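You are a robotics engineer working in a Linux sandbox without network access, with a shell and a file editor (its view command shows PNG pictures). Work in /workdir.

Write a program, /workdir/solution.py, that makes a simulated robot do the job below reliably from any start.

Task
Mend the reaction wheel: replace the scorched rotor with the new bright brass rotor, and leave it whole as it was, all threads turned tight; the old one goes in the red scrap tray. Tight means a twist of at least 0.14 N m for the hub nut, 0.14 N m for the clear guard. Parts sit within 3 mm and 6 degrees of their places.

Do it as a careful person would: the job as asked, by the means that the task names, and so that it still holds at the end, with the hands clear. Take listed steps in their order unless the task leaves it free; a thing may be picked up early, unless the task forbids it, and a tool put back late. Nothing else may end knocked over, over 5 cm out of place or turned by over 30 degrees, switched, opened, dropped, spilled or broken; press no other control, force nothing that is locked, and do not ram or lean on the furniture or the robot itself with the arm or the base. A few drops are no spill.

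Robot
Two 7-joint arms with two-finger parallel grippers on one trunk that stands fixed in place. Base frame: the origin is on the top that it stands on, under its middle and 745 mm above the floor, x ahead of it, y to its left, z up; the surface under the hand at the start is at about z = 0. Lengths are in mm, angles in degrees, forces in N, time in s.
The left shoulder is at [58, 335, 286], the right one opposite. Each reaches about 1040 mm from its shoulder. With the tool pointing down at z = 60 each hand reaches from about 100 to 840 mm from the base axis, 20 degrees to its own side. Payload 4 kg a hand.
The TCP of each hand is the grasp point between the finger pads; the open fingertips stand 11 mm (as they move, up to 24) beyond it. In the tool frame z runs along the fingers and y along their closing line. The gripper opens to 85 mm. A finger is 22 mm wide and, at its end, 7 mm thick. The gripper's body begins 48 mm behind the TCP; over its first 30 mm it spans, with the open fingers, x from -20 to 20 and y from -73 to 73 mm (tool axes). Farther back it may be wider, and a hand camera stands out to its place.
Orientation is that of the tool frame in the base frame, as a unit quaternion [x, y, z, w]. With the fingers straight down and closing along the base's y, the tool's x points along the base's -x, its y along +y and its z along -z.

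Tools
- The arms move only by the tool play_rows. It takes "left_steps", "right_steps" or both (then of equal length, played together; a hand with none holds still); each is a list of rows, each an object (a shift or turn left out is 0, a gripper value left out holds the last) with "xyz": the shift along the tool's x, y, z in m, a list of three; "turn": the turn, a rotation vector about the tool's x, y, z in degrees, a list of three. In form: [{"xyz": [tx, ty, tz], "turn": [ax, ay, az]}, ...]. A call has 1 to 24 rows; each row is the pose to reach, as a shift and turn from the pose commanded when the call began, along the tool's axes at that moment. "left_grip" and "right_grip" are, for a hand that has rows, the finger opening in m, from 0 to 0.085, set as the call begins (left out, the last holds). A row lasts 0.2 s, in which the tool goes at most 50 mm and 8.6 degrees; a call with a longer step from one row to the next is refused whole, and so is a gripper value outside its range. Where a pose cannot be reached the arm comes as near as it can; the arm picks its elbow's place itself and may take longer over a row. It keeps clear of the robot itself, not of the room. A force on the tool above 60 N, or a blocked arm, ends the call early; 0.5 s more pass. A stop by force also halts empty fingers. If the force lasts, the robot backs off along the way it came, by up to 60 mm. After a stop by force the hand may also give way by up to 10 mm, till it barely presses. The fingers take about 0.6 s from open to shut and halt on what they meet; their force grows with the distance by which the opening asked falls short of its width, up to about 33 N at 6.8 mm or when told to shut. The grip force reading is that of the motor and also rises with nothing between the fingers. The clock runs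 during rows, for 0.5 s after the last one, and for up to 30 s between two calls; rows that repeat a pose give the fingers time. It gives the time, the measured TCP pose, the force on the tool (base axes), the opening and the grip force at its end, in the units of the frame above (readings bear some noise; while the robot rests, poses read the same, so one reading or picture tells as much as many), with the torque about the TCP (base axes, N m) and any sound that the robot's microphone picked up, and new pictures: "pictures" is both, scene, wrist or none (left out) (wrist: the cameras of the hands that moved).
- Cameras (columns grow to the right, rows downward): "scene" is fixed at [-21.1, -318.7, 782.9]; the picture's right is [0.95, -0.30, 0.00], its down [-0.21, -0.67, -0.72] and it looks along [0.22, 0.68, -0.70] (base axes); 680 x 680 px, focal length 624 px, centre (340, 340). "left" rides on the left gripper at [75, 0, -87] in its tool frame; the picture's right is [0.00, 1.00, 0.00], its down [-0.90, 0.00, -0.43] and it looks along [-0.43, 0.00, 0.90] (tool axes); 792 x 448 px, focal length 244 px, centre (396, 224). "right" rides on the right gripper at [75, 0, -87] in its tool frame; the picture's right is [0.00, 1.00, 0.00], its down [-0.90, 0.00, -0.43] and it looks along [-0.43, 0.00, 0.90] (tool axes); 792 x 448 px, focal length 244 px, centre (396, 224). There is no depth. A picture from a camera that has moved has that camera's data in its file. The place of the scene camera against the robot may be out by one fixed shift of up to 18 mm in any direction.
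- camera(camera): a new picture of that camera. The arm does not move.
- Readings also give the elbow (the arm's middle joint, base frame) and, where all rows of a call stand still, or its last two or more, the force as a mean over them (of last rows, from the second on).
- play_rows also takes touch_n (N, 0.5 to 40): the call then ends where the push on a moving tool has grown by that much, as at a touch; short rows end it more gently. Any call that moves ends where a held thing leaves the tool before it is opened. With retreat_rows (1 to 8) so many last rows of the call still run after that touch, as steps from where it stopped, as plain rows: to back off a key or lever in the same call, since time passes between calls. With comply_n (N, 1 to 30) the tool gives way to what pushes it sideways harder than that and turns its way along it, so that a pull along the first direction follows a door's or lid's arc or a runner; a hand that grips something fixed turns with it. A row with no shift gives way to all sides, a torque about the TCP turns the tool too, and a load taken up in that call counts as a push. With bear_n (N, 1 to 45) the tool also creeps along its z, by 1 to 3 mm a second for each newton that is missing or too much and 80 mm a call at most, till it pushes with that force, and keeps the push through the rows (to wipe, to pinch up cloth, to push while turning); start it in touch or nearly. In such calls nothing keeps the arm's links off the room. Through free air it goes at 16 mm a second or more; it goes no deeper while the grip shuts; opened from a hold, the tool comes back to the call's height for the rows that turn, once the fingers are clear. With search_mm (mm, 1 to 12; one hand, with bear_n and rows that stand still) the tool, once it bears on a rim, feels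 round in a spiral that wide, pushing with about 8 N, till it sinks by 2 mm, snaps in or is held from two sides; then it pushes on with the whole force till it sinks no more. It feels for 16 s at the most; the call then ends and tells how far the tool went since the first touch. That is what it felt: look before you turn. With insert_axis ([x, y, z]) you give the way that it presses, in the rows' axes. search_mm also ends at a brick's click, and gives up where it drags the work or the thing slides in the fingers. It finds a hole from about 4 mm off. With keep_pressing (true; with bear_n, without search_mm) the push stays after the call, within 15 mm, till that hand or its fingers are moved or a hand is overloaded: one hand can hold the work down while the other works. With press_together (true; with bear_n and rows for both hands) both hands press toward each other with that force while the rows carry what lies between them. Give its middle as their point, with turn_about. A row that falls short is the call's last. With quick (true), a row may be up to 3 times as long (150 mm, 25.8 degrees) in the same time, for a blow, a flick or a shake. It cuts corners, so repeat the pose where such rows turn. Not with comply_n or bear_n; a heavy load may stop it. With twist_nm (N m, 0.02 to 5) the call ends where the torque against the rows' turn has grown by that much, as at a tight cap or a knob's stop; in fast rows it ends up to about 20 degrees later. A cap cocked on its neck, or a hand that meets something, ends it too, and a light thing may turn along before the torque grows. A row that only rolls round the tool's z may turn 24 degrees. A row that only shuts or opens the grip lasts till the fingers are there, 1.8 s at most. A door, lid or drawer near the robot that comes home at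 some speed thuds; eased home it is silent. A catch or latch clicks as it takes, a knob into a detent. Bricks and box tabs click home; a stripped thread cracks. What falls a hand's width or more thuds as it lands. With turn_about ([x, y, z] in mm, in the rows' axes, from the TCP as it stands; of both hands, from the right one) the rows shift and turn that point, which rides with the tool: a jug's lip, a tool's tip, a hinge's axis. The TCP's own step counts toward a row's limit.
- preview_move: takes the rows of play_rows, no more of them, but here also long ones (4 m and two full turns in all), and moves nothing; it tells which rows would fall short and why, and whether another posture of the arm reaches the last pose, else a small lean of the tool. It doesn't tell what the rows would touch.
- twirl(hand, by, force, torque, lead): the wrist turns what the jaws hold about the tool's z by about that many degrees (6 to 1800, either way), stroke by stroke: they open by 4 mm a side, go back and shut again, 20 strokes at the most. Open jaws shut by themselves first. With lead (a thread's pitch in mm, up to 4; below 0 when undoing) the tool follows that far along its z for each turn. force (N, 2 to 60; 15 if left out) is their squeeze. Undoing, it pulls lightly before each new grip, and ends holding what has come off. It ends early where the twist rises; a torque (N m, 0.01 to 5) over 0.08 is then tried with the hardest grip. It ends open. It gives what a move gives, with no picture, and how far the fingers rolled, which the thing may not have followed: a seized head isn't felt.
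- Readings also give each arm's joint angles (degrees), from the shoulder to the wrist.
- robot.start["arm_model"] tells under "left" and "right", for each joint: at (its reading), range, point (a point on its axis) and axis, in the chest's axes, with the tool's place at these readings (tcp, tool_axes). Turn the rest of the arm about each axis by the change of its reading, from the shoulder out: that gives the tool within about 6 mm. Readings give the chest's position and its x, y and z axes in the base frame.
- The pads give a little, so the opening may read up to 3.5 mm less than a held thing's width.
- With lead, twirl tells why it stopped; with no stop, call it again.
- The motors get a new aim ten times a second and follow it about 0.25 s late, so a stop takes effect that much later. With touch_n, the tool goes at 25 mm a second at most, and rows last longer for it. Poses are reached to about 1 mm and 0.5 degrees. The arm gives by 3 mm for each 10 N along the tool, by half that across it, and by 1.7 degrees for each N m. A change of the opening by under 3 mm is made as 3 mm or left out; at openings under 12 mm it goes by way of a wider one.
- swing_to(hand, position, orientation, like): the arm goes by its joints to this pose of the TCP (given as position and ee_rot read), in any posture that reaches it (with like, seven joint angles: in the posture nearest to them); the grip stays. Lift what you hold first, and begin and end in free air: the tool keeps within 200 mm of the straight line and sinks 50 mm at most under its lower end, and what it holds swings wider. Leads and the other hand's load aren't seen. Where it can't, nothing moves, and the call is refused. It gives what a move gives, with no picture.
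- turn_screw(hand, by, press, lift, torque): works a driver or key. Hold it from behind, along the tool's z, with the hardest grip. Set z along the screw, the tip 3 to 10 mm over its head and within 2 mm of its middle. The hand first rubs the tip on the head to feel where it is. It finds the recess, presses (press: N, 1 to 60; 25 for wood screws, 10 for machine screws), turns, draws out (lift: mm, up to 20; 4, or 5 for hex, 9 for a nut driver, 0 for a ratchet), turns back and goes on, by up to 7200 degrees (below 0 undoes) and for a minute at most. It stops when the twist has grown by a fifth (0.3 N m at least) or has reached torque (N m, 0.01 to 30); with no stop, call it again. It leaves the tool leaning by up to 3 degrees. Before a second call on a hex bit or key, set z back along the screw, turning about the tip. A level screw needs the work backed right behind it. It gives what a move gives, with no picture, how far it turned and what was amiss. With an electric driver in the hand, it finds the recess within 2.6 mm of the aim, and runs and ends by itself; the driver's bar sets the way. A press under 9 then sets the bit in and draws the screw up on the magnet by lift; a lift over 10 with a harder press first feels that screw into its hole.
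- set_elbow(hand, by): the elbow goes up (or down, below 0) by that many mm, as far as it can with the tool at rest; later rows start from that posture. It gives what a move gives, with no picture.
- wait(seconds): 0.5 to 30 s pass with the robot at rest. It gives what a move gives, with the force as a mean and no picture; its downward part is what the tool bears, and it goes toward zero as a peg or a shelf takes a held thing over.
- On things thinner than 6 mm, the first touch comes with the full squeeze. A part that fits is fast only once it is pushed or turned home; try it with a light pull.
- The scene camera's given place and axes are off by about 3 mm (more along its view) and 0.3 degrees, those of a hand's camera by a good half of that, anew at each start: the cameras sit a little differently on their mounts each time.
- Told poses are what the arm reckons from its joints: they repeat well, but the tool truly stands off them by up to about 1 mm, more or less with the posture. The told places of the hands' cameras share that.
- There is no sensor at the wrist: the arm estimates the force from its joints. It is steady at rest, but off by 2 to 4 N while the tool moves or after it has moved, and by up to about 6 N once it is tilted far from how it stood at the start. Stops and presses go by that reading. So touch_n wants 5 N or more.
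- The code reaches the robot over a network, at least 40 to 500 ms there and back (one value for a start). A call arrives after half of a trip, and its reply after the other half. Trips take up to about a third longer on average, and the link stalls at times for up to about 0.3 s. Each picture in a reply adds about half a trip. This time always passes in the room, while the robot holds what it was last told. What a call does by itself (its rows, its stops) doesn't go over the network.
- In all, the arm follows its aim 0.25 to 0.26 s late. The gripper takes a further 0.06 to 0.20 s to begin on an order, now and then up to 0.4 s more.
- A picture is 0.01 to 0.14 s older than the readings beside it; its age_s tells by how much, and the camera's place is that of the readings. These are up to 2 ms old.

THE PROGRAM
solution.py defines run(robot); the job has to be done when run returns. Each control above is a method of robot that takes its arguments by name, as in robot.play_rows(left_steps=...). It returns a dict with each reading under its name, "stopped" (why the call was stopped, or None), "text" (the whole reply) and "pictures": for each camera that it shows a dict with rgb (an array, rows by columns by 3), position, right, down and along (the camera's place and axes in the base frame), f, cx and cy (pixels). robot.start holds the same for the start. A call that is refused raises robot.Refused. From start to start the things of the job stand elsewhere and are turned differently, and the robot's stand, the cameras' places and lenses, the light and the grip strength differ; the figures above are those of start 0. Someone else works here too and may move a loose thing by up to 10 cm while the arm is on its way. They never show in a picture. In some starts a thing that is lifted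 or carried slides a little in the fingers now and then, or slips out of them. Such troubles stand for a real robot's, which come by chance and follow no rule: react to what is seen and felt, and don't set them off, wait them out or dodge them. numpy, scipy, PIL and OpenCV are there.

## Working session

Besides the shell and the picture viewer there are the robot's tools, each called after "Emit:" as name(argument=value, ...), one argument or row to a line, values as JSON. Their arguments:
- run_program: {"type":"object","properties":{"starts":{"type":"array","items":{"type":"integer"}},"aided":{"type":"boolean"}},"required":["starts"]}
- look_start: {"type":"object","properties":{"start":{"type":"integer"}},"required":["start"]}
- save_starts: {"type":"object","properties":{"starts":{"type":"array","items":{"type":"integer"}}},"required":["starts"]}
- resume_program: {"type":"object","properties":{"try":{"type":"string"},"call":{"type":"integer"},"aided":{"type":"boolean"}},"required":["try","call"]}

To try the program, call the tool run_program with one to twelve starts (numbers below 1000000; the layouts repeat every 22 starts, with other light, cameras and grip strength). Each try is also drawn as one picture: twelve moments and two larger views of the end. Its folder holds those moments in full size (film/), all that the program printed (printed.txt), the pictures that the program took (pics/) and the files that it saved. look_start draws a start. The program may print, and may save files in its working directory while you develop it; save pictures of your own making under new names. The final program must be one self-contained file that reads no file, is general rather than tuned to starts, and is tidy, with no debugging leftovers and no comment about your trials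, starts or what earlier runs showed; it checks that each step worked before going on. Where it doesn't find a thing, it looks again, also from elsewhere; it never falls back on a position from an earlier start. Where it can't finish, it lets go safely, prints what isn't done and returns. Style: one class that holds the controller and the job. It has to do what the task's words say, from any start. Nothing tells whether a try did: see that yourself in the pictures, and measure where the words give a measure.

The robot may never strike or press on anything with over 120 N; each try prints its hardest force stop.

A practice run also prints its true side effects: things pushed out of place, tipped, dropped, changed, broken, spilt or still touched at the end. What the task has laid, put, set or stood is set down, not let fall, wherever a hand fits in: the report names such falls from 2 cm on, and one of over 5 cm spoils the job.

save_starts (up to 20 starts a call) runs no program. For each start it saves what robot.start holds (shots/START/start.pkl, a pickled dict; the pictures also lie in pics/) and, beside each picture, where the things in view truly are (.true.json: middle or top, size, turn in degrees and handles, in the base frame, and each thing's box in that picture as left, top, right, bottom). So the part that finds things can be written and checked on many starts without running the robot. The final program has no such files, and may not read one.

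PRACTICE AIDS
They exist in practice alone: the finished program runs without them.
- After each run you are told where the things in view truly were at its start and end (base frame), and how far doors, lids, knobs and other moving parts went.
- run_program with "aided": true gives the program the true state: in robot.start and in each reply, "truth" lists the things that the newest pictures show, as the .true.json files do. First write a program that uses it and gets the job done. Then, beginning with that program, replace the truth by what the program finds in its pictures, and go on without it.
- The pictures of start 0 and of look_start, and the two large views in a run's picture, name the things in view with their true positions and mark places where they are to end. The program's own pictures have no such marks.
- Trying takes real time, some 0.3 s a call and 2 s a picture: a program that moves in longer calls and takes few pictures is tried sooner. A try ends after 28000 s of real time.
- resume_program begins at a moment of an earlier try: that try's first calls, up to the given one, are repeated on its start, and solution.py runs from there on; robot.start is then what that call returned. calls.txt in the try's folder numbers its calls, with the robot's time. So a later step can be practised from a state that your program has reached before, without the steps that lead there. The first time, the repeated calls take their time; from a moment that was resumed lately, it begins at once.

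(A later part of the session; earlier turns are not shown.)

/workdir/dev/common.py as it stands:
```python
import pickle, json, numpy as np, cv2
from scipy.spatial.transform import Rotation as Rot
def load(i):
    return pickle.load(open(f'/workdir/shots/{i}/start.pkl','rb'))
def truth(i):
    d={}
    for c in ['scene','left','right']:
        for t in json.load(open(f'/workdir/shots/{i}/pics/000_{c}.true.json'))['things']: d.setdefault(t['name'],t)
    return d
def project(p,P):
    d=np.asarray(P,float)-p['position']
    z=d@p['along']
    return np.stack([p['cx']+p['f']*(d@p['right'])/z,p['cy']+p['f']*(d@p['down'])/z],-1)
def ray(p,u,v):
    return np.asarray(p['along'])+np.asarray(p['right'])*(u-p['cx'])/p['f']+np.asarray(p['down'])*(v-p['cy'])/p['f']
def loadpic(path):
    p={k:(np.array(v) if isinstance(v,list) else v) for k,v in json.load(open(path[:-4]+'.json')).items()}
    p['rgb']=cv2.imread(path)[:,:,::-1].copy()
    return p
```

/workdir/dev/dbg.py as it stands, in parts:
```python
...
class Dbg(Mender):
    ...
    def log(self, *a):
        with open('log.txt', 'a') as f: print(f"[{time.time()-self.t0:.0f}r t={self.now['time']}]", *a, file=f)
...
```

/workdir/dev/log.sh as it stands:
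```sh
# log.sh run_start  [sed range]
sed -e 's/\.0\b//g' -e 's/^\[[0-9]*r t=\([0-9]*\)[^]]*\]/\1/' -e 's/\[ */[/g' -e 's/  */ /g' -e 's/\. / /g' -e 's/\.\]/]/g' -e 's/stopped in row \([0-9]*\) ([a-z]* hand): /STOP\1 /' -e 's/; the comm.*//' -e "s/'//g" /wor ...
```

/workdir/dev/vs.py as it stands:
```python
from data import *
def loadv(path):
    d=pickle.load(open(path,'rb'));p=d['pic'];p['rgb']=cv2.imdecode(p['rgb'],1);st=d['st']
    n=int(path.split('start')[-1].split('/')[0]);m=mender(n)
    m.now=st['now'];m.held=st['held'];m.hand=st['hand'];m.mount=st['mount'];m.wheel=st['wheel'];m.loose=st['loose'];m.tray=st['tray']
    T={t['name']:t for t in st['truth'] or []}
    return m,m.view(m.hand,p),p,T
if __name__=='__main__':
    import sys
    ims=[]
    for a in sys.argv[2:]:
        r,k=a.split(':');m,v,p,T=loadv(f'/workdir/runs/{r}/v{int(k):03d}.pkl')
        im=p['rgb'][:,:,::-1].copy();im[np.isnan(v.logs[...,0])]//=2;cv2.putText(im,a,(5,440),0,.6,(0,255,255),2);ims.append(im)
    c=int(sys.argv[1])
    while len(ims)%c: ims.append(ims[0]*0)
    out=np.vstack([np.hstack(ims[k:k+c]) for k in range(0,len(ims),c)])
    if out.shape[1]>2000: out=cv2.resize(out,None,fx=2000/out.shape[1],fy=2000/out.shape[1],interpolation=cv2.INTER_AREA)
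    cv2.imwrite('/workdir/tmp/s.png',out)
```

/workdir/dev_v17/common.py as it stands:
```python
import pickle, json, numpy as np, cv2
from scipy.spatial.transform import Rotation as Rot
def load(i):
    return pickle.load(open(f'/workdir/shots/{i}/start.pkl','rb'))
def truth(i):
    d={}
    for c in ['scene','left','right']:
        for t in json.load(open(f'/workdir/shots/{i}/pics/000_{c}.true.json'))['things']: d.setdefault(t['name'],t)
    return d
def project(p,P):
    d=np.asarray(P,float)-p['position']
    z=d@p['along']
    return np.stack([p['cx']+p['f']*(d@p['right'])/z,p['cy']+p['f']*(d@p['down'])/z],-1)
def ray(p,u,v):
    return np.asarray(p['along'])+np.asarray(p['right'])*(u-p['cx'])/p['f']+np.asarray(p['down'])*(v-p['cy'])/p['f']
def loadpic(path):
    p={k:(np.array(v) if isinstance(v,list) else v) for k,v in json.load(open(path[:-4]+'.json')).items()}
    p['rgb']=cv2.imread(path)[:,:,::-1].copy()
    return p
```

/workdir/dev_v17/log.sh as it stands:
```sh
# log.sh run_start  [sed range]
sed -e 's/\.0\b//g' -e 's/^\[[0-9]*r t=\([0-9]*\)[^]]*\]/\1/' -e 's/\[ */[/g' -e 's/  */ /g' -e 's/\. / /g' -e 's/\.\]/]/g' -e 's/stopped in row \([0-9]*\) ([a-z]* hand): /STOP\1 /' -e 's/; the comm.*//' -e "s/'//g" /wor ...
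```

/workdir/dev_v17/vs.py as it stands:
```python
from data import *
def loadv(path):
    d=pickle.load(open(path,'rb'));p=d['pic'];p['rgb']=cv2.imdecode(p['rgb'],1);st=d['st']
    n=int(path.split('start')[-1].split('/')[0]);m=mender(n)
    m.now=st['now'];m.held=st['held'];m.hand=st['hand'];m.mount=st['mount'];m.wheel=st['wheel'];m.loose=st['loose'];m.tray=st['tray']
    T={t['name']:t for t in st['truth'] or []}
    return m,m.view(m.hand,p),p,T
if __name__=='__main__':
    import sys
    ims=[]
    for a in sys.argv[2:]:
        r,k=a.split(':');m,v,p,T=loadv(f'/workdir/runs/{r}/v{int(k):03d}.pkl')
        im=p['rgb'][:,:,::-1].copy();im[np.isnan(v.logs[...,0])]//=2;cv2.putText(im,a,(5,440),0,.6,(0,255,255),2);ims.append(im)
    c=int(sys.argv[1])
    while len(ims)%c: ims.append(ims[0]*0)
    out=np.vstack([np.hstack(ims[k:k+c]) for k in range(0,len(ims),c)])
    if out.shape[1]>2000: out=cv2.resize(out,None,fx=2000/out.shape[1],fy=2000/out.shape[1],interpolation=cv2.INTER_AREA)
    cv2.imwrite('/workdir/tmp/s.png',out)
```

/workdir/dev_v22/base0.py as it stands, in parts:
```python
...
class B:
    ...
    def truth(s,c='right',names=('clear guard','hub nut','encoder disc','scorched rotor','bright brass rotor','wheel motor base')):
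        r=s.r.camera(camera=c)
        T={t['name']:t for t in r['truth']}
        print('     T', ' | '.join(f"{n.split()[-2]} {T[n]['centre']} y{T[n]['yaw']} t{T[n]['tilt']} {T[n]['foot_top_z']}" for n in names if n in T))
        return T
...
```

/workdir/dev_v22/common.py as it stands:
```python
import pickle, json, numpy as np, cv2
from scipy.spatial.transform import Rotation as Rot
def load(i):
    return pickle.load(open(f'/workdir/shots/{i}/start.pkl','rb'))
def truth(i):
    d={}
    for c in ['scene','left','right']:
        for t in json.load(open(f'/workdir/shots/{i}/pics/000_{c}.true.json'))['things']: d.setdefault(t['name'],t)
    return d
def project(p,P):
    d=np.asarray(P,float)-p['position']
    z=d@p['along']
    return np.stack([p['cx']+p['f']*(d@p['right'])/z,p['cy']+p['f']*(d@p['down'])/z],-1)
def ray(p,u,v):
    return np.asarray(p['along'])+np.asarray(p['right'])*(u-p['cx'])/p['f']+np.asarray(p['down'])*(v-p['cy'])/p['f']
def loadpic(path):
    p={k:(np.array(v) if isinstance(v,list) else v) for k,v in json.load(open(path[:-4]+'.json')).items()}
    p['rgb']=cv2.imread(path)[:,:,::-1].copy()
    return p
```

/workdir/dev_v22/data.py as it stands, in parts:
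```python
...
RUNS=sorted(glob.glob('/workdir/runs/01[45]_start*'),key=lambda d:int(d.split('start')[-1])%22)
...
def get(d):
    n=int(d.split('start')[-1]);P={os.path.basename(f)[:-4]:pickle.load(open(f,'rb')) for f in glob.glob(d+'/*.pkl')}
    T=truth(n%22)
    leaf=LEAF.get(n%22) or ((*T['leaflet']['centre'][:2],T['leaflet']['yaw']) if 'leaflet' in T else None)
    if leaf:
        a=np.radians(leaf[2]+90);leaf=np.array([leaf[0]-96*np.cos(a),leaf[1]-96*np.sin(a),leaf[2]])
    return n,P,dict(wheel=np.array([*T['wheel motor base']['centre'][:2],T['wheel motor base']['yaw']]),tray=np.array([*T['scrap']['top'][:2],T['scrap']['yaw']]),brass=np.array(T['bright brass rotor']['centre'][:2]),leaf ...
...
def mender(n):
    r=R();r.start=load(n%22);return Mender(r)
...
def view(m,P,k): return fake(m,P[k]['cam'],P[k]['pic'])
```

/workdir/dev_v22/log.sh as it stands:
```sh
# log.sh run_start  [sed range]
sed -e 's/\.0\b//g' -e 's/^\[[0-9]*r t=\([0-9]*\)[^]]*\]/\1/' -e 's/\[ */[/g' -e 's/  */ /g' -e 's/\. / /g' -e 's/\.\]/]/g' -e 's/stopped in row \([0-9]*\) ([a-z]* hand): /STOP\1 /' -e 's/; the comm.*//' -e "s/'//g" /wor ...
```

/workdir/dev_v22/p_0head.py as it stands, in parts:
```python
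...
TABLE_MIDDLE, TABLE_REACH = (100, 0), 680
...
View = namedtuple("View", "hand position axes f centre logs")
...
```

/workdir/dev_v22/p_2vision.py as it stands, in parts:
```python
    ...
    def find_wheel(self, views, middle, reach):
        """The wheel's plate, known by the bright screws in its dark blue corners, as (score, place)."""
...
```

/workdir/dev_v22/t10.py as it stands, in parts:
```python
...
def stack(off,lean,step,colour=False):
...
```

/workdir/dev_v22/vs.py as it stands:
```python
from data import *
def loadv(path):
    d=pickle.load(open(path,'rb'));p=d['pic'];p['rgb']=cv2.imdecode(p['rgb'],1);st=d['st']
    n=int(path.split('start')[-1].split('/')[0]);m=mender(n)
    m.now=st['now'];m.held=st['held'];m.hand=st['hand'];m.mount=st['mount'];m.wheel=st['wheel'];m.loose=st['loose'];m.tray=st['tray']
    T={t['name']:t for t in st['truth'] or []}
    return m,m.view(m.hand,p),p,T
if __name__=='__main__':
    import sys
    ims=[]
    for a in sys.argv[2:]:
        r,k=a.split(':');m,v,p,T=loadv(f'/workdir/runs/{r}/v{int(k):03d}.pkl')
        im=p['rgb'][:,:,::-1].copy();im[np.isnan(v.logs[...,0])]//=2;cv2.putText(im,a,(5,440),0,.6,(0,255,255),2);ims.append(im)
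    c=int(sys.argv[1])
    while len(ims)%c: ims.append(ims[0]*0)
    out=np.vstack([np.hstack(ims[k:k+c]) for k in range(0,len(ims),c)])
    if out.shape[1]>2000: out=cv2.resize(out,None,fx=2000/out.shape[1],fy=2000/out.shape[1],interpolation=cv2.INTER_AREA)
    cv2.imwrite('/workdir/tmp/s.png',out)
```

Emit:
run_program(
  starts=[110,112,113,118,122,130,114,119,123,128,115,127],
  aided=true,
)

```text
start 110: the program ran to its end; ended at 919 s after 498 calls; force stops 0; side effects: none; picture: runs/022_start110/film.png
truly, at the start (base frame, mm): wheel motor base middle [189.0, 367.0, 34.0], turned -99.0 degrees; bright brass rotor middle [166.0, 67.0, 8.0], turned 88.0 degrees; encoder disc middle [189.0, 367.0, 52.0], turned -99.0 degrees; hub nut middle [189.0, 367.0, 65.0], turned -99.0 degrees; clear guard middle [189.0, 367.0, 55.0], turned -99.0 degrees; scorched rotor middle [189.0, 367.0, 38.0], turned -99.0 degrees; scrap top [75.0, 195.0, 4.0], turned 14.0 degrees; leaflet middle [402.0, 346.0, 133.0], turned -82.0 degrees; window handle middle [779.0, 6.0, 532.0], turned to 0.0 degrees (shut 0.0, open 90.0)
truly, at the end (base frame, mm): wheel motor base middle [194.0, 363.0, 34.0], turned -107.0 degrees; bright brass rotor middle [194.0, 363.0, 38.0], turned 86.0 degrees; encoder disc middle [194.0, 363.0, 52.0], turned -84.0 degrees; hub nut middle [194.0, 363.0, 65.0], turned -68.0 degrees; clear guard middle [194.0, 363.0, 55.0], turned 97.0 degrees; scorched rotor middle [76.0, 197.0, 12.0], turned 156.0 degrees; scrap top [75.0, 195.0, 4.0], turned 14.0 degrees; bronze filter middle [355.0, -305.0, 22.0], turned -90.0 degrees
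truly, parts that move: window handle turns from 0 (shut) to 90 (open) degrees: 0 at the start, 0 to 0 on the way, 0 at the end
Setback: the nut doesn't come off
The wheel is mended.
[t=918] end

start 112: the program ran to its end; ended at 953 s after 506 calls; force stops 0; side effects: none; picture: runs/022_start112/film.png
truly, at the start (base frame, mm): wheel motor base middle [53.0, -179.0, 34.0], turned 92.0 degrees; bright brass rotor middle [170.0, -223.0, 8.0], turned -48.0 degrees; encoder disc middle [53.0, -179.0, 52.0], turned 92.0 degrees; clear guard middle [53.0, -179.0, 55.0], turned 92.0 degrees; scorched rotor middle [53.0, -179.0, 38.0], turned 92.0 degrees; scrap top [208.0, -478.0, 4.0], turned 67.0 degrees; red scrap tray middle [208.0, -478.0, 15.0], turned 67.0 degrees
truly, at the end (base frame, mm): wheel motor base middle [51.0, -178.0, 34.0], turned 91.0 degrees; bright brass rotor middle [51.0, -178.0, 38.0], turned 1.0 degrees; encoder disc middle [51.0, -178.0, 52.0], turned 105.0 degrees; hub nut middle [51.0, -178.0, 65.0], turned 126.0 degrees; clear guard middle [51.0, -178.0, 55.0], turned 129.0 degrees; scorched rotor middle [210.0, -477.0, 12.0], turned -68.0 degrees; scrap top [208.0, -478.0, 4.0], turned 67.0 degrees; red scrap tray middle [208.0, -478.0, 15.0], turned 67.0 degrees
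The wheel is mended.
[t=952] end

start 113: the simulator could not run this start; take another

start 118: the program ran to its end; ended at 1053 s after 518 calls; force stops 0; side effects: none; picture: runs/022_start118/film.png
truly, at the start (base frame, mm): wheel motor base middle [258.0, 322.0, 34.0], turned -120.0 degrees; bright brass rotor middle [4.0, 240.0, 8.0], turned 62.0 degrees; encoder disc middle [258.0, 322.0, 52.0], turned -120.0 degrees; hub nut middle [258.0, 322.0, 65.0], turned -120.0 degrees; clear guard middle [258.0, 322.0, 55.0], turned -120.0 degrees; scorched rotor middle [258.0, 322.0, 38.0], turned -120.0 degrees; scrap top [337.0, 516.0, 4.0], turned -119.0 degrees; leaflet middle [370.0, 82.0, 133.0], turned -126.0 degrees; red scrap tray middle [337.0, 516.0, 15.0], turned -119.0 degrees
truly, at the end (base frame, mm): wheel motor base middle [249.0, 322.0, 34.0], turned -131.0 degrees; bright brass rotor middle [249.0, 322.0, 38.0], turned 13.0 degrees; encoder disc middle [249.0, 323.0, 52.0], turned -164.0 degrees; hub nut middle [249.0, 322.0, 65.0], turned 146.0 degrees; clear guard middle [249.0, 322.0, 55.0], turned -115.0 degrees; scorched rotor middle [336.0, 519.0, 12.0], turned -89.0 degrees; scrap top [337.0, 516.0, 4.0], turned -119.0 degrees
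Setback: the nut doesn't come off
Setback: the fingers didn't get the brass rotor
The wheel is mended.
[t=1053] end

start 122: the program ran to its end; ended at 2403 s after 2677 calls; force stops 0; side effects: none; picture: runs/022_start122/film.png
truly, at the start (base frame, mm): wheel motor base middle [265.0, 308.0, 34.0], turned -102.0 degrees; bright brass rotor middle [66.0, 172.0, 8.0], turned 22.0 degrees; encoder disc middle [265.0, 308.0, 52.0], turned -102.0 degrees; hub nut middle [265.0, 308.0, 65.0], turned -102.0 degrees; clear guard middle [265.0, 308.0, 55.0], turned -102.0 degrees; scorched rotor middle [265.0, 308.0, 38.0], turned -102.0 degrees; scrap top [276.0, 576.0, 4.0], turned -140.0 degrees; leaflet middle [472.0, 185.0, 133.0], turned -139.0 degrees; red scrap tray middle [276.0, 576.0, 15.0], turned -140.0 degrees
truly, at the end (base frame, mm): wheel motor base middle [274.0, 302.0, 34.0], turned -99.0 degrees; bright brass rotor middle [66.0, 172.0, 8.0], turned 22.0 degrees; encoder disc middle [76.0, 104.0, 6.0], turned -51.0 degrees; hub nut middle [-37.0, 183.0, 6.0], turned -146.0 degrees; clear guard middle [172.0, 184.0, 43.0], turned -168.0 degrees; scorched rotor middle [311.0, 493.0, 8.0], turned 18.0 degrees; scrap top [269.0, 580.0, 4.0], turned -146.0 degrees; window sash middle [379.0, -474.0, 720.0], turned to 0.0 degrees (shut 0.0, open 80.0); red scrap tray middle [269.0, 580.0, 15.0], turned -146.0 degrees
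truly, parts that move: window sash turns from 0 (shut) to 80 (open) degrees: 0 at the start, 0 to 0 on the way, 0 at the end
Setback: the scorched rotor can't be laid in the tray
Setback: the scorched rotor can't be laid in the tray
Setback: the scorched rotor can't be laid in the tray
Setback: the scorched rotor can't be laid in the tray
Setback: the scorched rotor can't be laid in the tray
Setback: the scorched rotor can't be laid in the tray
Setback: the scorched rotor can't be laid in the tray
Setback: the scorched rotor can't be laid in the tray
Setback: the scorched rotor can't be laid in the tray
Setback: the scorched rotor can't be laid in the tray
Setback: the scorched rotor can't be laid in the tray
Setback: the scorched rotor can't be laid in the tray
Setback: the scorched rotor can't be laid in the tray
Setback: the scorched rotor left the fingers
Not done: the scorched rotor isn't in the tray; the brass rotor isn't mounted; the disc isn't mounted; the nut isn't mounted; the guard isn't mounted
[t=2403] end

start 130: the program ran to its end; ended at 862 s after 449 calls; force stops 0; side effects: none; picture: runs/022_start130/film.png
truly, at the start (base frame, mm): wheel motor base middle [175.0, 239.0, 34.0], turned -46.0 degrees; bright brass rotor middle [2.0, 174.0, 8.0], turned -65.0 degrees; encoder disc middle [175.0, 239.0, 52.0], turned -46.0 degrees; hub nut middle [175.0, 239.0, 65.0], turned -46.0 degrees; clear guard middle [175.0, 239.0, 55.0], turned -46.0 degrees; scorched rotor middle [175.0, 239.0, 38.0], turned -46.0 degrees; scrap top [254.0, 404.0, 4.0], turned -164.0 degrees; leaflet middle [344.0, 119.0, 133.0], turned -142.0 degrees; red scrap tray middle [254.0, 404.0, 15.0], turned -164.0 degrees
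truly, at the end (base frame, mm): wheel motor base middle [167.0, 232.0, 34.0], turned -46.0 degrees; bright brass rotor middle [166.0, 232.0, 38.0], turned -119.0 degrees; encoder disc middle [166.0, 232.0, 52.0], turned -21.0 degrees; hub nut middle [167.0, 232.0, 65.0], turned 66.0 degrees; clear guard middle [167.0, 232.0, 55.0], turned -37.0 degrees; scorched rotor middle [253.0, 404.0, 12.0], turned 29.0 degrees; scrap top [254.0, 404.0, 4.0], turned -164.0 degrees
The wheel is mended.
[t=862] end

start 114: the program ran to its end; ended at 876 s after 476 calls; force stops 0; side effects: none; picture: runs/022_start114/film.png
truly, at the start (base frame, mm): wheel motor base middle [179.0, 140.0, 34.0], turned -119.0 degrees; bright brass rotor middle [11.0, 160.0, 8.0], turned 31.0 degrees; encoder disc middle [179.0, 140.0, 52.0], turned -119.0 degrees; hub nut middle [179.0, 140.0, 65.0], turned -119.0 degrees; clear guard middle [179.0, 140.0, 55.0], turned -119.0 degrees; scorched rotor middle [179.0, 140.0, 38.0], turned -119.0 degrees; scrap top [209.0, 342.0, 4.0], turned 133.0 degrees; leaflet middle [474.0, 152.0, 133.0], turned -74.0 degrees
truly, at the end (base frame, mm): wheel motor base middle [182.0, 152.0, 34.0], turned -124.0 degrees; bright brass rotor middle [182.0, 153.0, 38.0], turned -8.0 degrees; encoder disc middle [181.0, 153.0, 52.0], turned -147.0 degrees; hub nut middle [182.0, 152.0, 65.0], turned 83.0 degrees; clear guard middle [182.0, 152.0, 55.0], turned -96.0 degrees; scorched rotor middle [211.0, 346.0, 12.0], turned -131.0 degrees; scrap top [209.0, 342.0, 4.0], turned 133.0 degrees; bronze filter middle [355.0, -305.0, 22.0], turned -90.0 degrees
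The wheel is mended.
[t=876] end

start 119: the program ran to its end; ended at 977 s after 535 calls; force stops 0; side effects: none; picture: runs/022_start119/film.png
truly, at the start (base frame, mm): wheel motor base middle [140.0, 21.0, 34.0], turned 98.0 degrees; bright brass rotor middle [278.0, 0.0, 8.0], turned 72.0 degrees; encoder disc middle [140.0, 21.0, 52.0], turned 98.0 degrees; clear guard middle [140.0, 21.0, 55.0], turned 98.0 degrees; scorched rotor middle [140.0, 21.0, 38.0], turned 98.0 degrees; scrap top [148.0, -182.0, 4.0], turned 93.0 degrees; red scrap tray middle [148.0, -182.0, 15.0], turned 93.0 degrees
truly, at the end (base frame, mm): wheel motor base middle [142.0, 20.0, 34.0], turned 98.0 degrees; bright brass rotor middle [142.0, 20.0, 38.0], turned 47.0 degrees; encoder disc middle [142.0, 20.0, 52.0], turned 85.0 degrees; hub nut middle [142.0, 20.0, 65.0], turned 117.0 degrees; clear guard middle [142.0, 20.0, 55.0], turned 105.0 degrees; scorched rotor middle [150.0, -182.0, 12.0], turned 18.0 degrees; scrap top [148.0, -182.0, 4.0], turned 93.0 degrees; microfibre cloth middle [-199.0, -899.0, 223.0], its own corners [[-360.0, -1073.0, 223.0], [-37.0, -1058.0, 224.0], [-45.0, -735.0, 223.0], [-368.0, -750.0, 225.0]], 100% lying open; top tool chest drawer middle [-94.0, -900.0, 112.0], slid to 0.0 (shut 0.0, open 375.0)
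truly, parts that move: top tool chest drawer slides from 0 (shut) to 375 (open) mm: 0 at the start, 0 to 0 on the way, 0 at the end
Setback: there is no clear way to the wheel
Setback: there is no clear way to the wheel
The wheel is mended.
[t=977] end

start 123: the program ran to its end; ended at 65 s after 42 calls; force stops 0; side effects: none; picture: runs/022_start123/film.png
truly, at the start (base frame, mm): wheel motor base middle [6.0, -141.0, 34.0], turned 87.0 degrees; bright brass rotor middle [212.0, -161.0, 8.0], turned -111.0 degrees; encoder disc middle [6.0, -141.0, 52.0], turned 87.0 degrees; clear guard middle [6.0, -141.0, 55.0], turned 87.0 degrees; scorched rotor middle [6.0, -141.0, 38.0], turned 87.0 degrees; scrap top [233.0, -354.0, 4.0], turned 95.0 degrees; red scrap tray middle [233.0, -354.0, 15.0], turned 95.0 degrees
truly, at the end (base frame, mm): wheel motor base middle [6.0, -141.0, 34.0], turned 87.0 degrees; bright brass rotor middle [212.0, -161.0, 8.0], turned -111.0 degrees; encoder disc middle [6.0, -141.0, 52.0], turned 87.0 degrees; hub nut middle [6.0, -141.0, 65.0], turned 87.0 degrees; clear guard middle [6.0, -141.0, 55.0], turned 87.0 degrees; scorched rotor middle [6.0, -141.0, 38.0], turned 87.0 degrees; scrap top [233.0, -354.0, 4.0], turned 95.0 degrees
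Setback: no hand can work on the wheel
Setback: no hand can work on the wheel
Setback: no hand can work on the wheel
Setback: no hand can work on the wheel
Setback: no hand can work on the wheel
Setback: no hand can work on the wheel
Setback: no hand can work on the wheel
Setback: no hand can work on the wheel
Setback: no hand can work on the wheel
Setback: no hand can work on the wheel
Setback: no hand can work on the wheel
Setback: no hand can work on the wheel
Setback: no hand can work on the wheel
Setback: no hand can work on the wheel
Not done: the scorched rotor isn't in the tray; the brass rotor isn't mounted; the disc isn't mounted; the nut isn't mounted; the guard isn't mounted
[t=65] end

start 128: the program ran to its end; ended at 1047 s after 556 calls; force stops 0; side effects: none; picture: runs/022_start128/film.png
truly, at the start (base frame, mm): wheel motor base middle [271.0, 233.0, 34.0], turned -111.0 degrees; bright brass rotor middle [59.0, 214.0, 8.0], turned 36.0 degrees; encoder disc middle [271.0, 233.0, 52.0], turned -111.0 degrees; hub nut middle [271.0, 233.0, 65.0], turned -111.0 degrees; clear guard middle [271.0, 233.0, 55.0], turned -111.0 degrees; scorched rotor middle [271.0, 233.0, 38.0], turned -111.0 degrees; scrap top [406.0, 423.0, 4.0], turned -174.0 degrees; leaflet middle [458.0, 48.0, 133.0], turned -153.0 degrees; red scrap tray middle [406.0, 423.0, 15.0], turned -174.0 degrees
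truly, at the end (base frame, mm): wheel motor base middle [272.0, 249.0, 34.0], turned -120.0 degrees; bright brass rotor middle [272.0, 249.0, 38.0], turned -114.0 degrees; encoder disc middle [272.0, 249.0, 52.0], turned -45.0 degrees; hub nut middle [272.0, 249.0, 65.0], turned 40.0 degrees; clear guard middle [272.0, 249.0, 55.0], turned -107.0 degrees; scorched rotor middle [402.0, 424.0, 12.0], turned -163.0 degrees; scrap top [406.0, 423.0, 4.0], turned -174.0 degrees
Setback: the fingers didn't get the disc
The wheel is mended.
[t=1047] end

start 115: the program ran to its end; ended at 1092 s after 552 calls; force stops 0; side effects: none; picture: runs/022_start115/film.png
truly, at the start (base frame, mm): wheel motor base middle [140.0, 85.0, 34.0], turned -70.0 degrees; bright brass rotor middle [55.0, 203.0, 8.0], turned -16.0 degrees; encoder disc middle [140.0, 85.0, 52.0], turned -70.0 degrees; clear guard middle [140.0, 85.0, 55.0], turned -70.0 degrees; scorched rotor middle [140.0, 85.0, 38.0], turned -70.0 degrees; scrap top [284.0, 310.0, 4.0], turned -105.0 degrees; leaflet middle [393.0, 18.0, 133.0], turned -132.0 degrees; red scrap tray middle [284.0, 310.0, 15.0], turned -105.0 degrees
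truly, at the end (base frame, mm): wheel motor base middle [141.0, 87.0, 34.0], turned -71.0 degrees; bright brass rotor middle [141.0, 87.0, 38.0], turned -144.0 degrees; encoder disc middle [141.0, 87.0, 52.0], turned -76.0 degrees; hub nut middle [141.0, 87.0, 65.0], turned -68.0 degrees; clear guard middle [141.0, 87.0, 55.0], turned -65.0 degrees; scorched rotor middle [284.0, 310.0, 12.0], turned -100.0 degrees; scrap top [284.0, 310.0, 4.0], turned -105.0 degrees; leaflet middle [393.0, 18.0, 133.0], turned -132.0 degrees
Setback: the nut left the fingers
Setback: the fingers didn't get the brass rotor
The wheel is mended.
[t=1092] end

start 127: the program ran to its end; ended at 968 s after 541 calls; force stops 0; side effects: none; picture: runs/022_start127/film.png
truly, at the start (base frame, mm): wheel motor base middle [243.0, 153.0, 34.0], turned -116.0 degrees; bright brass rotor middle [93.0, -20.0, 8.0], turned -10.0 degrees; encoder disc middle [243.0, 153.0, 52.0], turned -116.0 degrees; hub nut middle [243.0, 153.0, 65.0], turned -116.0 degrees; clear guard middle [243.0, 153.0, 55.0], turned -116.0 degrees; scorched rotor middle [243.0, 153.0, 38.0], turned -116.0 degrees; scrap top [70.0, 134.0, 4.0], turned 103.0 degrees; leaflet middle [492.0, 202.0, 133.0], turned -88.0 degrees; red scrap tray middle [70.0, 134.0, 15.0], turned 103.0 degrees
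truly, at the end (base frame, mm): wheel motor base middle [247.0, 164.0, 34.0], turned -116.0 degrees; bright brass rotor middle [247.0, 164.0, 38.0], turned 146.0 degrees; encoder disc middle [247.0, 164.0, 52.0], turned -90.0 degrees; hub nut middle [247.0, 164.0, 65.0], turned 1.0 degrees; clear guard middle [247.0, 164.0, 55.0], turned 81.0 degrees; scorched rotor middle [72.0, 136.0, 12.0], turned -165.0 degrees; scrap top [70.0, 134.0, 4.0], turned 103.0 degrees; bronze filter middle [355.0, -405.0, 22.0], turned -90.0 degrees
Setback: the fingers didn't get the nut
The wheel is mended.
[t=968] end
```

```bash
cd /workdir; cat tmp/c.txt | grep -c ok; grep -v "ok .* [0-9] $" tmp/c.txt | cut -c1-260 | head -30; cat > dev/g.sh <<'E'
# g.sh run from to [width]: decisions only
sh /workdir/dev/log.sh $1 300 | grep -v -E " play | rise |outline|see_wheel|wheel \[|roll|let_go|> lower|comes_along|snap|vacant|< hover True|> find_tray|> see_part" | awk -v a=$2 -v b=$3 '$1>=a && $1<=b' | sed -e 's/np.float64//g' | cut -c1-${4:-120} | head -${5:-60}
E
sh dev/g.sh 022_start123 0 70 160 12
```

```text
66
0 > survey
26 < find_tray ((0.96), array([232.6, -354.6, 96 ]))
34 < find_tray ((1.56), array([232 , -354.6, 96 ]))
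47 < find_tray ((1.65), array([232., -354., 96]))
47 found [-28 -36.5 59.8] [232 -354 96] {brass rotor: array([212., -160., 0])} [-116.7 -192.6 100 ]
47 > calibrate
47 > recover .
54 > calibrate
54 > recover .
55 > calibrate
55 > recover .
56 > calibrate
```

View /workdir/runs/022_start128/film.png

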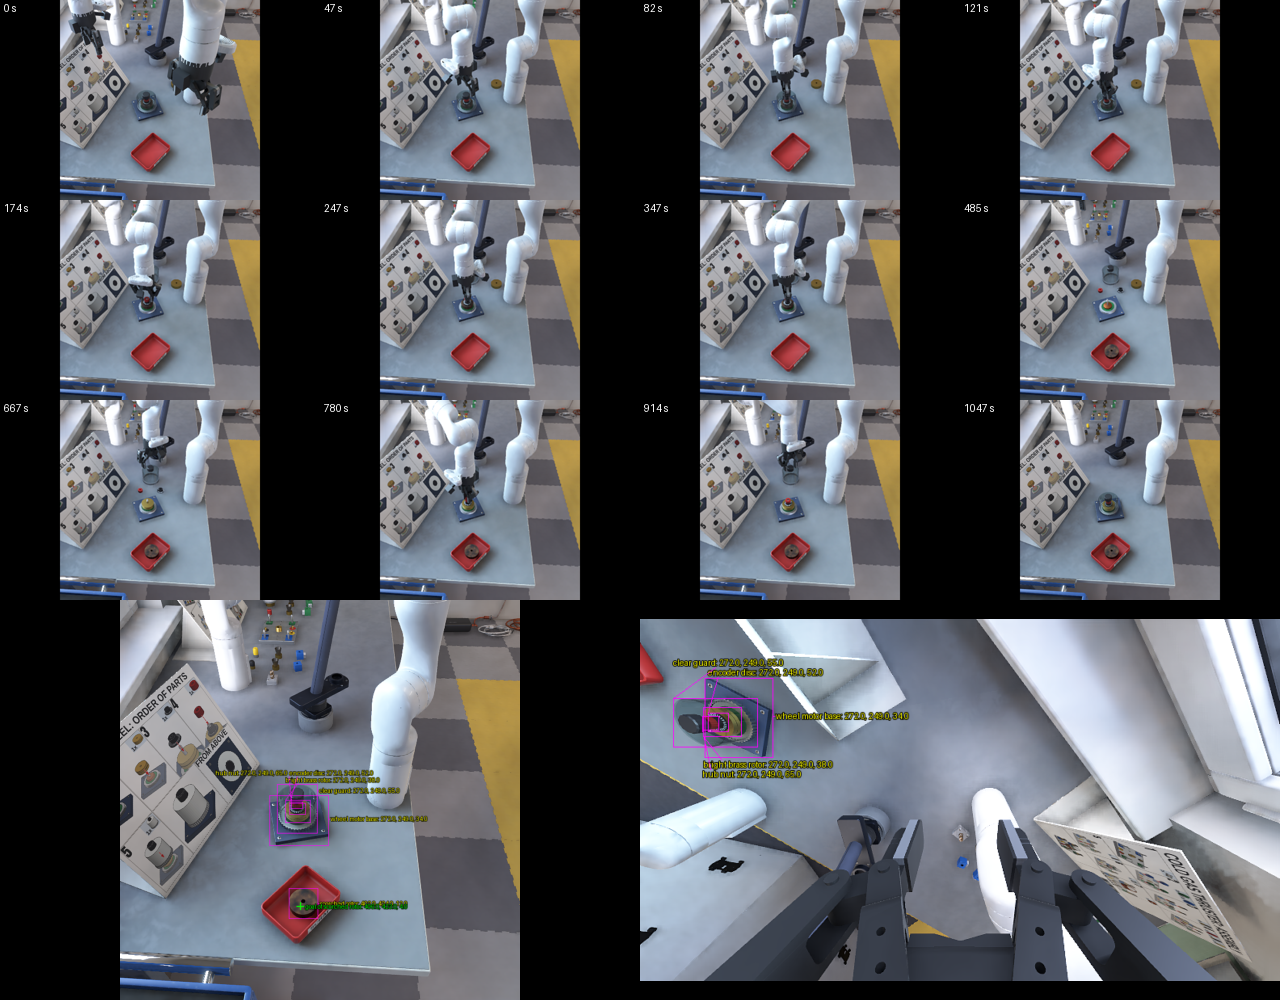

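```bash
cd /workdir; for r in 110 118 128; do sh dev/log.sh 022_start$r 300 | grep -E "snap [0-9]+ wheel|> take_off|> tighten" | sed -e 's/ snap [0-9]* wheel//' -e 's/|.*//' -e 's/, 34\]/]/' | awk '{k=$2$3$4; if (k!=p) printf "%s; ", $0; p=k}'; echo; echo; done; sh dev/log.sh 022_start110 300 | grep -E "< let_go|rise |< comes|> comes|> take_off|snap" | awk '$1>170 && $1<480' | sed -e 's/wheel.*| nut/nut/' -e 's/| guard.*//' -e 's/, guard.*//' -e 's/rise {nut://' -e 's/< let_go//' | tr '\n' ';' | cut -c1-2500
```

```text
8 [189, 367] y-99 ; 43 > take_off guard; 44 [189, 367] y-99 ; 114 [189, 366] y-99 ; 167 > take_off nut; 171 [189, 366] y-99 ; 214 [190, 365] y-98 ; 273 [191, 364] y-98 ; 301 [192, 364] y-97 ; 327 [192, 363] y-97 ; 388 > take_off nut; 394 [192, 363] y-97 ; 439 > take_off disc; 441 [192, 363] y-97 ; 466 > take_off scorched rotor; 469 [192, 363] y-97 ; 491 [193, 362] y-97 ; 584 > tighten nut; 592 [193, 362] y-97 ; 779 [193, 363] y-107 ; 801 > tighten guard; 808 [193, 363] y-107 ; 878 [194, 363] y-107 ; 

10 [258, 322] y-120 ; 50 > take_off guard; 53 [258, 322] y-120 ; 164 > take_off nut; 168 [258, 322] y-120 ; 212 [257, 322] y-120 ; 242 [256, 322] y-120 ; 406 > take_off nut; 412 [255, 322] y-120 ; 448 > take_off disc; 452 [255, 322] y-120 ; 485 > take_off scorched rotor; 488 [255, 322] y-120 ; 702 > tighten nut; 710 [253, 322] y-119 ; 856 [252, 322] y-119 ; 902 [250, 323] y-126 ; 927 > tighten guard; 935 [250, 323] y-126 ; 

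10 [271, 233] y-111 ; 46 > take_off guard; 49 [271, 233] y-111 ; 93 [271, 234] y-111 ; 126 [271, 235] y-111 ; 146 [271, 236] y-111 ; 157 > take_off nut; 161 [271, 236] y-111 ; 205 [271, 237] y-111 ; 272 [271, 238] y-111 ; 305 [271, 239] y-111 ; 337 [271, 240] y-111 ; 369 > take_off disc; 372 [271, 240] y-111 ; 401 > take_off scorched rotor; 404 [271, 240] y-111 ; 717 > tighten nut; 725 [270, 240] y-111 ; 758 [270, 241] y-111 ; 792 [271, 243] y-111 ; 856 [271, 244] y-111 ; 884 [272, 245] y-111 ; 907 [271, 245] y-115 ; 930 > tighten guard; 939 [271, 246] y-115 ; 974 [272, 246] y-115 ; 1007 [272, 247] y-115 ; 

171 snap 13 nut [189, 366, 65] y-99 ;183  -0.02;183  38;183 snap 14 nut [189, 366, 65] y-60 ;191  0.04;191  188;204  -0.24;204  338;214  -0.01;214  226;214 snap 15 nut [190, 365, 66] y-81 ;222  -0.03;222  376;233  -0.01;233  526;243  -0.08;243  676;243 snap 16 nut [190, 365, 68] y3 ;253  0.2;253  826;263  -0.05;263  976;273  -0.23;273  1126;273 snap 17 nut [191, 364, 69] y93 ;284  0.01;284  1014;291  -0.16;291  1164;301  -0.28;301  1052;301 snap 18 nut [192, 364, 70] y-35 ;308  -0.02;308  1052;318  0.06;318  1202;327  -0.13;327  1352;327 snap 19 nut [192, 363, 71] y-58 ;337  -0.02;337  1240;345  -0.02;345  1390;355  -0.06;355  1540;355 snap 20 nut [192, 363, 73] y-74 ;365  0;365  1690;376  0.01;376  1840;386  0;386  1990;388 > take_off nut;394 snap 21 nut [192, 363, 73] y7 ;406  -0.03;406  2140;406 snap 22 nut [192, 362, 73] y153 ;416 > comes_along;418 < comes_along True;426 snap 23 nut [204, 141, 32] y-114 ;439 > take_off disc;441 snap 24 nut [226, 213, 6] y-114 ;456 snap 25 nut [226, 213, 6] y-114 ;466 > take_off scorched rotor;469 snap 26 nut [226, 213, 6] y-114 ;
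```

```bash
cd /workdir; cat > dev/tw.py <<'E'
import re,sys,glob
for f in sorted(sum((glob.glob(f'/workdir/runs/{r}*/log.txt') for r in sys.argv[1:]),[])):
    out=[];mode=None;stop=False;by=0;F=0
    for l in open(f):
        if '> take_off guard' in l or '> take_off nut' in l: mode='U';out.append('\n   U'+l.split()[-1][0]+':')
        if '> tighten' in l: mode='T';out.append('\n   T'+l.split()[-1][0]+':')
        k=re.search(r'> roll \w+ (\S+)',l)
        if k and abs(float(k[1]))>10: by=abs(float(k[1]));stop=False
        if '< roll' in l: stop=True
        k=re.search(r'< let_go (\S+)',l)
        if k: out.append(('' if by>45 else "'")+str(round(float(k[1])*100))+('!' if stop else ''))
    print(f.split('/')[-2],' '.join(out))
E
python3 dev/tw.py 022 | cut -c1-170
```

```text
022_start110 
   Ug: '8 9 -13 '-6 -11 9 17 14 -1 
   Un: '-2 4 -24 '-1 -3 -1 -8 20 -5 -23 '1 -16 '-28 '-2 6 -13 '-2 -2 -6 0 1 0 
   Un: -3 
   Tn: 5 4 7 -14 -1 4 18 -5 9 3 2 -11 13 3 '0 '-29 '18 '37! 
   Tg: 15 1 12 5 4 2 2 '3 '20 '50!
022_start112 
   Ug: '-2 0 4 -5 6 5 0 2 4 
   Un: '-2 -2 1 -5 7 -1 -3 1 -3 3 1 -9 -2 -1 3 3 -1 -8 
   Tn: 0 2 -1 1 2 1 2 1 -1 1 -2 1 0 3 0 4 2 0 '1 '8 '13 '51! 
   Tg: 1 1 1 2 3 1 -1 2 1 '5 '13 '54!
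022_start114 
   Ug: '-3 -8 -3 8 5 -20 '-1 -12 '-3 11 5 
   Un: '-2 -4 0 -11 -13 '-3 -28 '-3 3 -7 -23 '-2 -6 4 -2 -8 -6 -1 2 0 
   Tn: 2 -1 1 3 2 3 1 4 2 2 -1 0 1 2 '3 '16 '16 '54! 
   Tg: 0 2 2 2 -2 2 2 '2 '17 '61!
022_start115 
   Ug: '-5 1 -4 6 -4 0 -1 
   Un: '-4 -5 -3 -5 17 14 3 -14 '1 12 3 -7 1 14 0 1 
   Tn: 0 17 -6 8 2 2 3 0 12 2 4 1 2 2 '3 '8 '25 '-7 '49! 
   Tg: 6 1 3 3 3 6 4 '2 '14 '70!
022_start118 
   Ug: '-3 10 0 3 -1 0 9 
   Un: '-3 -1 -19 '-4 -4 2 2 16 17 -6 -3 -4 0 -4 -19 '-2 -23 '-25 '-13 '-3 0 0 
   Un: 
   Tn: -3 11 2 -12 2 1 1 15 3 2 0 -1 5 1 '2 '13 '43! 
   Tg: -6 3 4 2 2 1 2 '2 '16 '54!
022_start119 
   Ug: '-3 2 -3 7 2 2 -2 
   Un: '-2 -7 -12 -6 2 1 7 4 -16 '-2 10 -7 0 -15 '-2 -2 -4 0 
   Tn: 0 1 1 0 3 1 2 1 2 -1 2 3 2 8 '2 '13 '20 '43! 
   Tg: -4 2 0 3 2 2 2 '2 '13 '22! '46!
022_start122 
   Ug: '-4 3 -10 11 -10 -5 -1 
   Un: '-11 6 -8 10 -2 2 -18 '0 -5 -26 '-2 -4 2 3 6 -8 6 -11
022_start123 
022_start127 
   Ug: '-10 12 -11 1 4 -4 -20 '-5 -7 
   Un: '-14 '-3 -24 '-3 11 2 2 6 -1 -3 -16 '-1 -2 5 16 4 13 2 0 
   Tn: -1 0 2 3 2 2 0 3 0 5 4 2 0 6 '1 '1 '21 '19! 
   Tg: -8 1 4 2 3 0 4 '3 '15 '67!
022_start128 
   Ug: '-2 -2 -5 -7 -10 4 -1 
   Un: '0 -14 '-1 -6 10 -11 4 1 3 -9 -9 -1 2 5 -7 1 
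   Tn: 2 1 -2 6 2 2 1 2 0 2 4 2 3 2 '1 '6 '21 '45! 
   Tg: 1 3 3 2 4 2 1 '3 '16 '52!
022_start130 
   Ug: '-6 0 -4 2 0 0 3 
   Un: '-3 -2 0 2 2 1 0 -1 0 -1 1 3 1 2 1 
   Tn: 0 5 6 1 1 3 3 2 3 2 2 -1 2 0 '4 '12 '21 '29 
   Tg: -2 2 3 0 3 4 1 '3 '14 '39!
```

```bash
cd /workdir/dev; ls ../runs/022_start123/*.pkl | wc -l; python3 vs.py 3 022_start123:1 022_start123:2 022_start123:3 022_start123:4 022_start123:5 022_start123:6 022_start123:7 022_start123:8; cat > t24.py <<'E'
from vs import *
import sys
r=sys.argv[1];V=[]
for k in range(1,int(sys.argv[2])+1):
    m,v,p,T=loadv(f'/workdir/runs/{r}/v{k:03d}.pkl');V.append(v)
n=int(r.split('start')[1]);t=truth(n%22)['wheel motor base'];w=np.array([*t['centre'][:2],t['yaw']])
for k in (4,6,8):
    if k<=len(V): print(k,m.find_wheel(V[:k],TABLE_MIDDLE,TABLE_REACH),m.find_wheel(V[:k],w,10))
for v in V: print(m.find_wheel([v],w,10))
E
python3 t24.py 022_start123 8
```

```text
8
4 (np.float64(0.07516329002100974), array([  84.5, -593. ,   -5. ])) (np.float64(0.07950975757557899), array([ -9. , -84. ,  43.4]))
6 (np.float64(0.07220822581439279), array([   2.3, -141.9,   86.2])) (np.float64(0.07234289086045465), array([   2.1, -141.6,   86.4]))
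8 (np.float64(0.15827273135073483), array([-28. , -36.5,  59.8])) (np.float64(0.11791792097938014), array([  40.5, -155.5,   27.4]))
(np.float64(0.07793544977903366), array([ -9.3, -84. ,  43. ]))
(np.float64(0.0), array([ -83.6, -230.6,   -6.2]))
(np.float64(0.04160815104842186), array([   2.5, -141.9,   86. ]))
(np.float64(0.022852832451462746), array([ -75. , -195.5,   49. ]))
(np.float64(0.021093765273690224), array([-10.7, -71.3,  24.8]))
(np.float64(0.026394428685307503), array([  25.5, -100.4,   35.2]))
(np.float64(0.06980061531066895), array([  49.4, -169.2,   77. ]))
(np.float64(0.05057578533887863), array([  42.1, -155.5,   27.6]))
```

View /workdir/tmp/s.png

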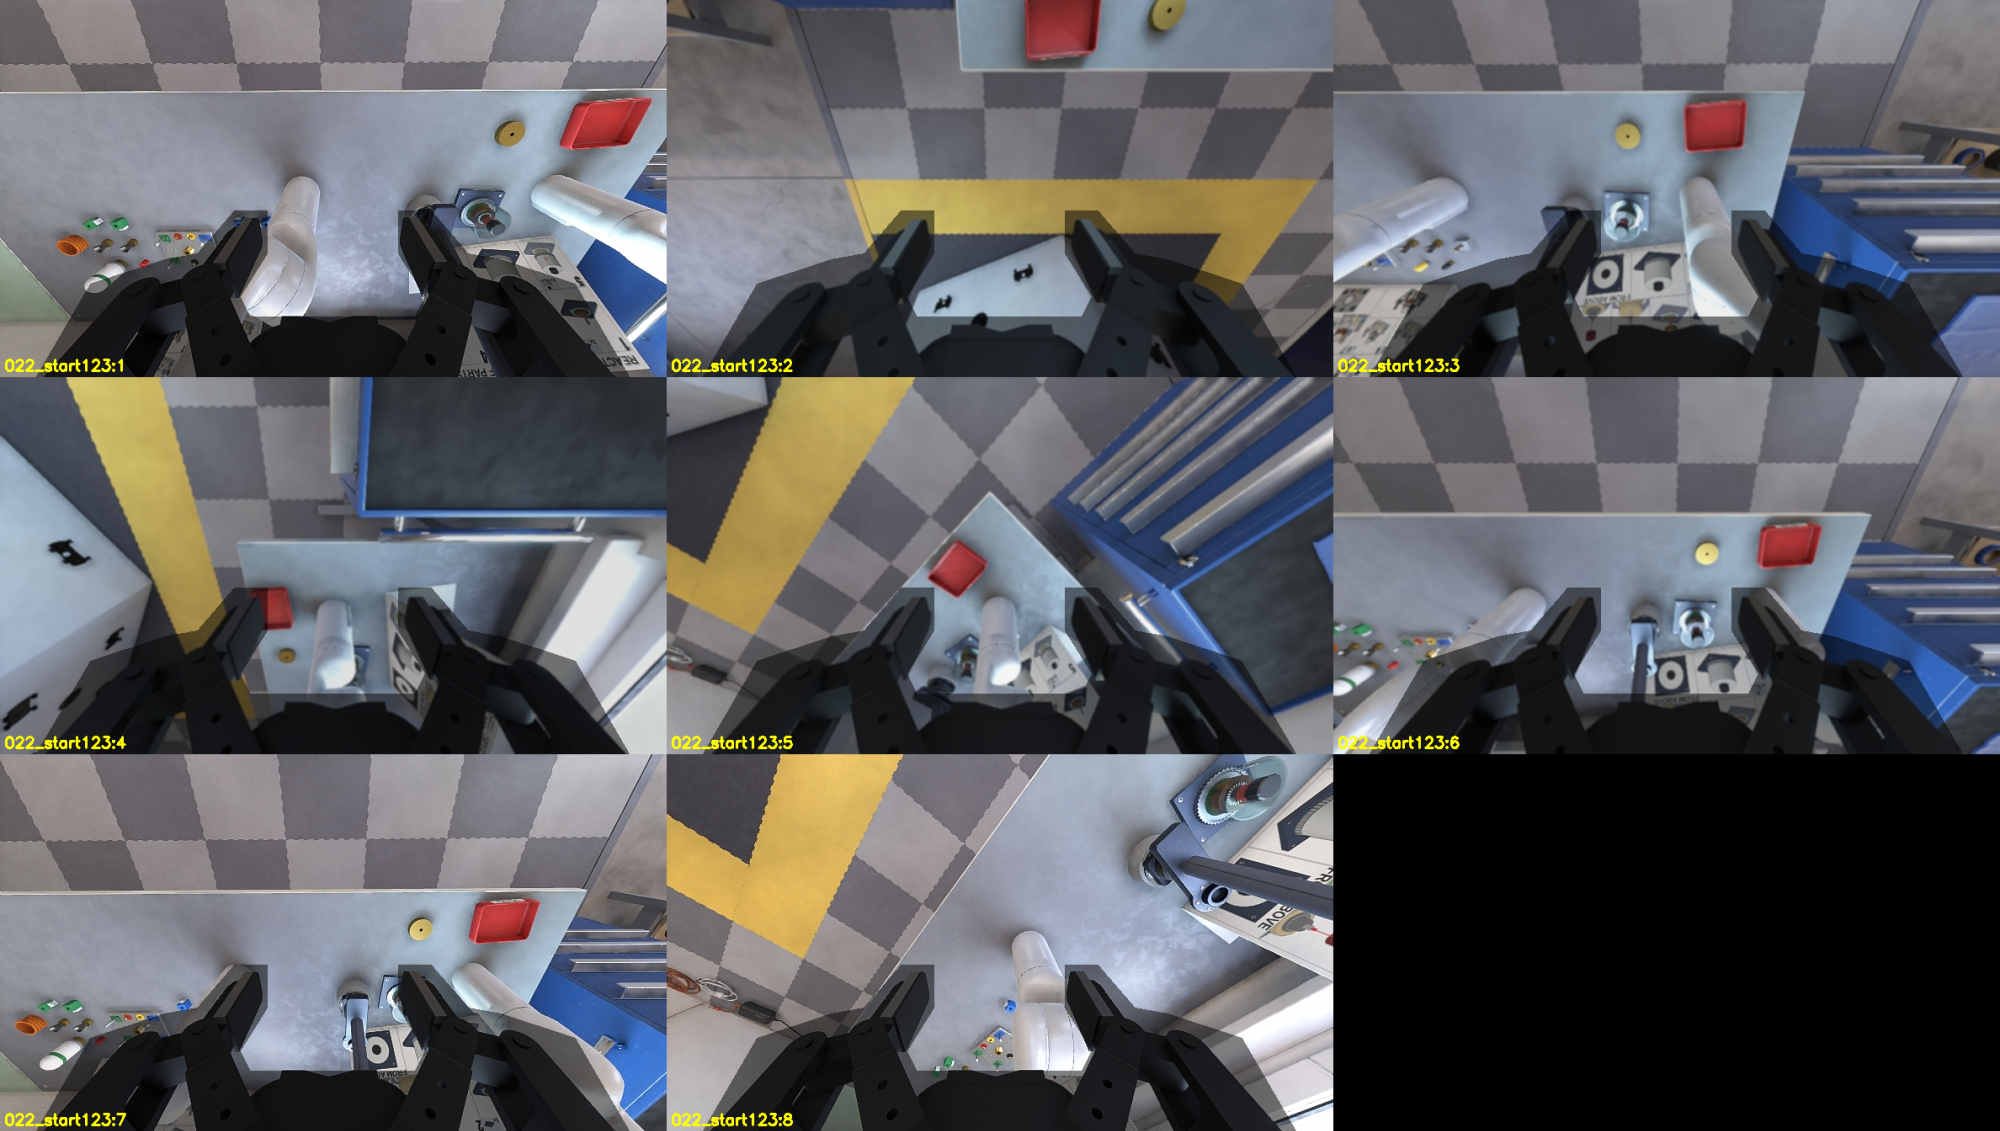

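```bash
cd /workdir/dev; ls ../shots | tr '\n' ' '; cat > t25.py <<'E'
from data import *
import sys
def sview(m,p):
    m.mount['scene']=np.zeros(6)
    return View('scene',np.array(p['position'],float),np.stack([p[a] for a in('right','down','along')],1),p['f'],np.array([p['cx'],p['cy']])-.5,np.log(p['rgb'].astype(np.float32)+12))
if __name__=='__main__':
  for d in RUNS:
    n,P,T=get(d);m=mender(n);o=[]
    for p in (m.robot.start['pictures']['scene'],P['scene']['pic']):
        s,pl=m.find_wheel([sview(m,p)],TABLE_MIDDLE,TABLE_REACH);o+=[round(float(s),2),int(np.linalg.norm(pl[:2]-T['wheel'][:2]))]
    views=[view(m,P,k) for k in P if k.startswith(('up_','back_')) or k=='rest']
    s,pl=m.find_wheel(views,TABLE_MIDDLE,TABLE_REACH)
    print(n,o,np.array(p['position']).round(),round(float(s),2),int(np.linalg.norm(pl[:2]-T['wheel'][:2])))
E
python3 t25.py
```

```text
0 1 10 11 12 13 14 15 16 17 18 19 2 20 21 3 4 5 6 7 8 9 22 [0.38, 12, 0.01, 406] [ -48. -332.  736.] 1.24 2
23 [0.05, 265, 0.08, 606] [  59.  478. 1046.] 1.29 1
2 [0.15, 15, 0.15, 15] [497. 290. 721.] 0.41 2
25 [0.11, 12, 0.17, 15] [461. 995. 620.] 1.45 2
4 [0.23, 13, 0.24, 13] [-122.  112. 1061.] 0.8 3
5 [0.42, 11, 0.38, 12] [-104.  241.  926.] 0.85 1
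6 [0.6, 10, 0.6, 10] [ -12.  232. 1014.] 0.7 0
7 [0.28, 4, 0.12, 6] [109. 636. 931.] 1.46 4
8 [0.25, 24, 0.04, 79] [ -54.  737. 1348.] 0.99 2
9 [0.49, 10, 0.49, 10] [ 276. -158. 1017.] 0.77 4
32 [0.48, 10, 0.08, 5] [  779. -1430.  1211.] 0.53 4
11 [0.52, 8, 0.14, 246] [-11. 294. 952.] 1.4 1
12 [0.07, 21, 0.05, 469] [-470.  107.  648.] 1.2 4
13 [0.15, 8, 0.16, 8] [ 460. -192.  991.] 0.19 7
14 [0.49, 15, 0.1, 286] [-95. 293. 940.] 1.33 3
15 [0.08, 8, 0.09, 8] [ 396. 1060.  626.] 1.35 1
16 [0.24, 13, 0.23, 14] [ 126.  613. 1031.] 1.35 2
17 [0.51, 9, 0.51, 9] [ -20.    5. 1038.] 1.35 1
18 [0.36, 7, 0.34, 7] [ 633. 1122.  904.] 1.66 0
19 [0.16, 5, 0.17, 5] [ 416. 1208.  878.] 0.82 2
20 [0.04, 392, 0.04, 391] [-375.  358.  757.] 0.98 1
21 [0.35, 14, 0.4, 14] [ 311. 1094. 1046.] 1.19 1
```

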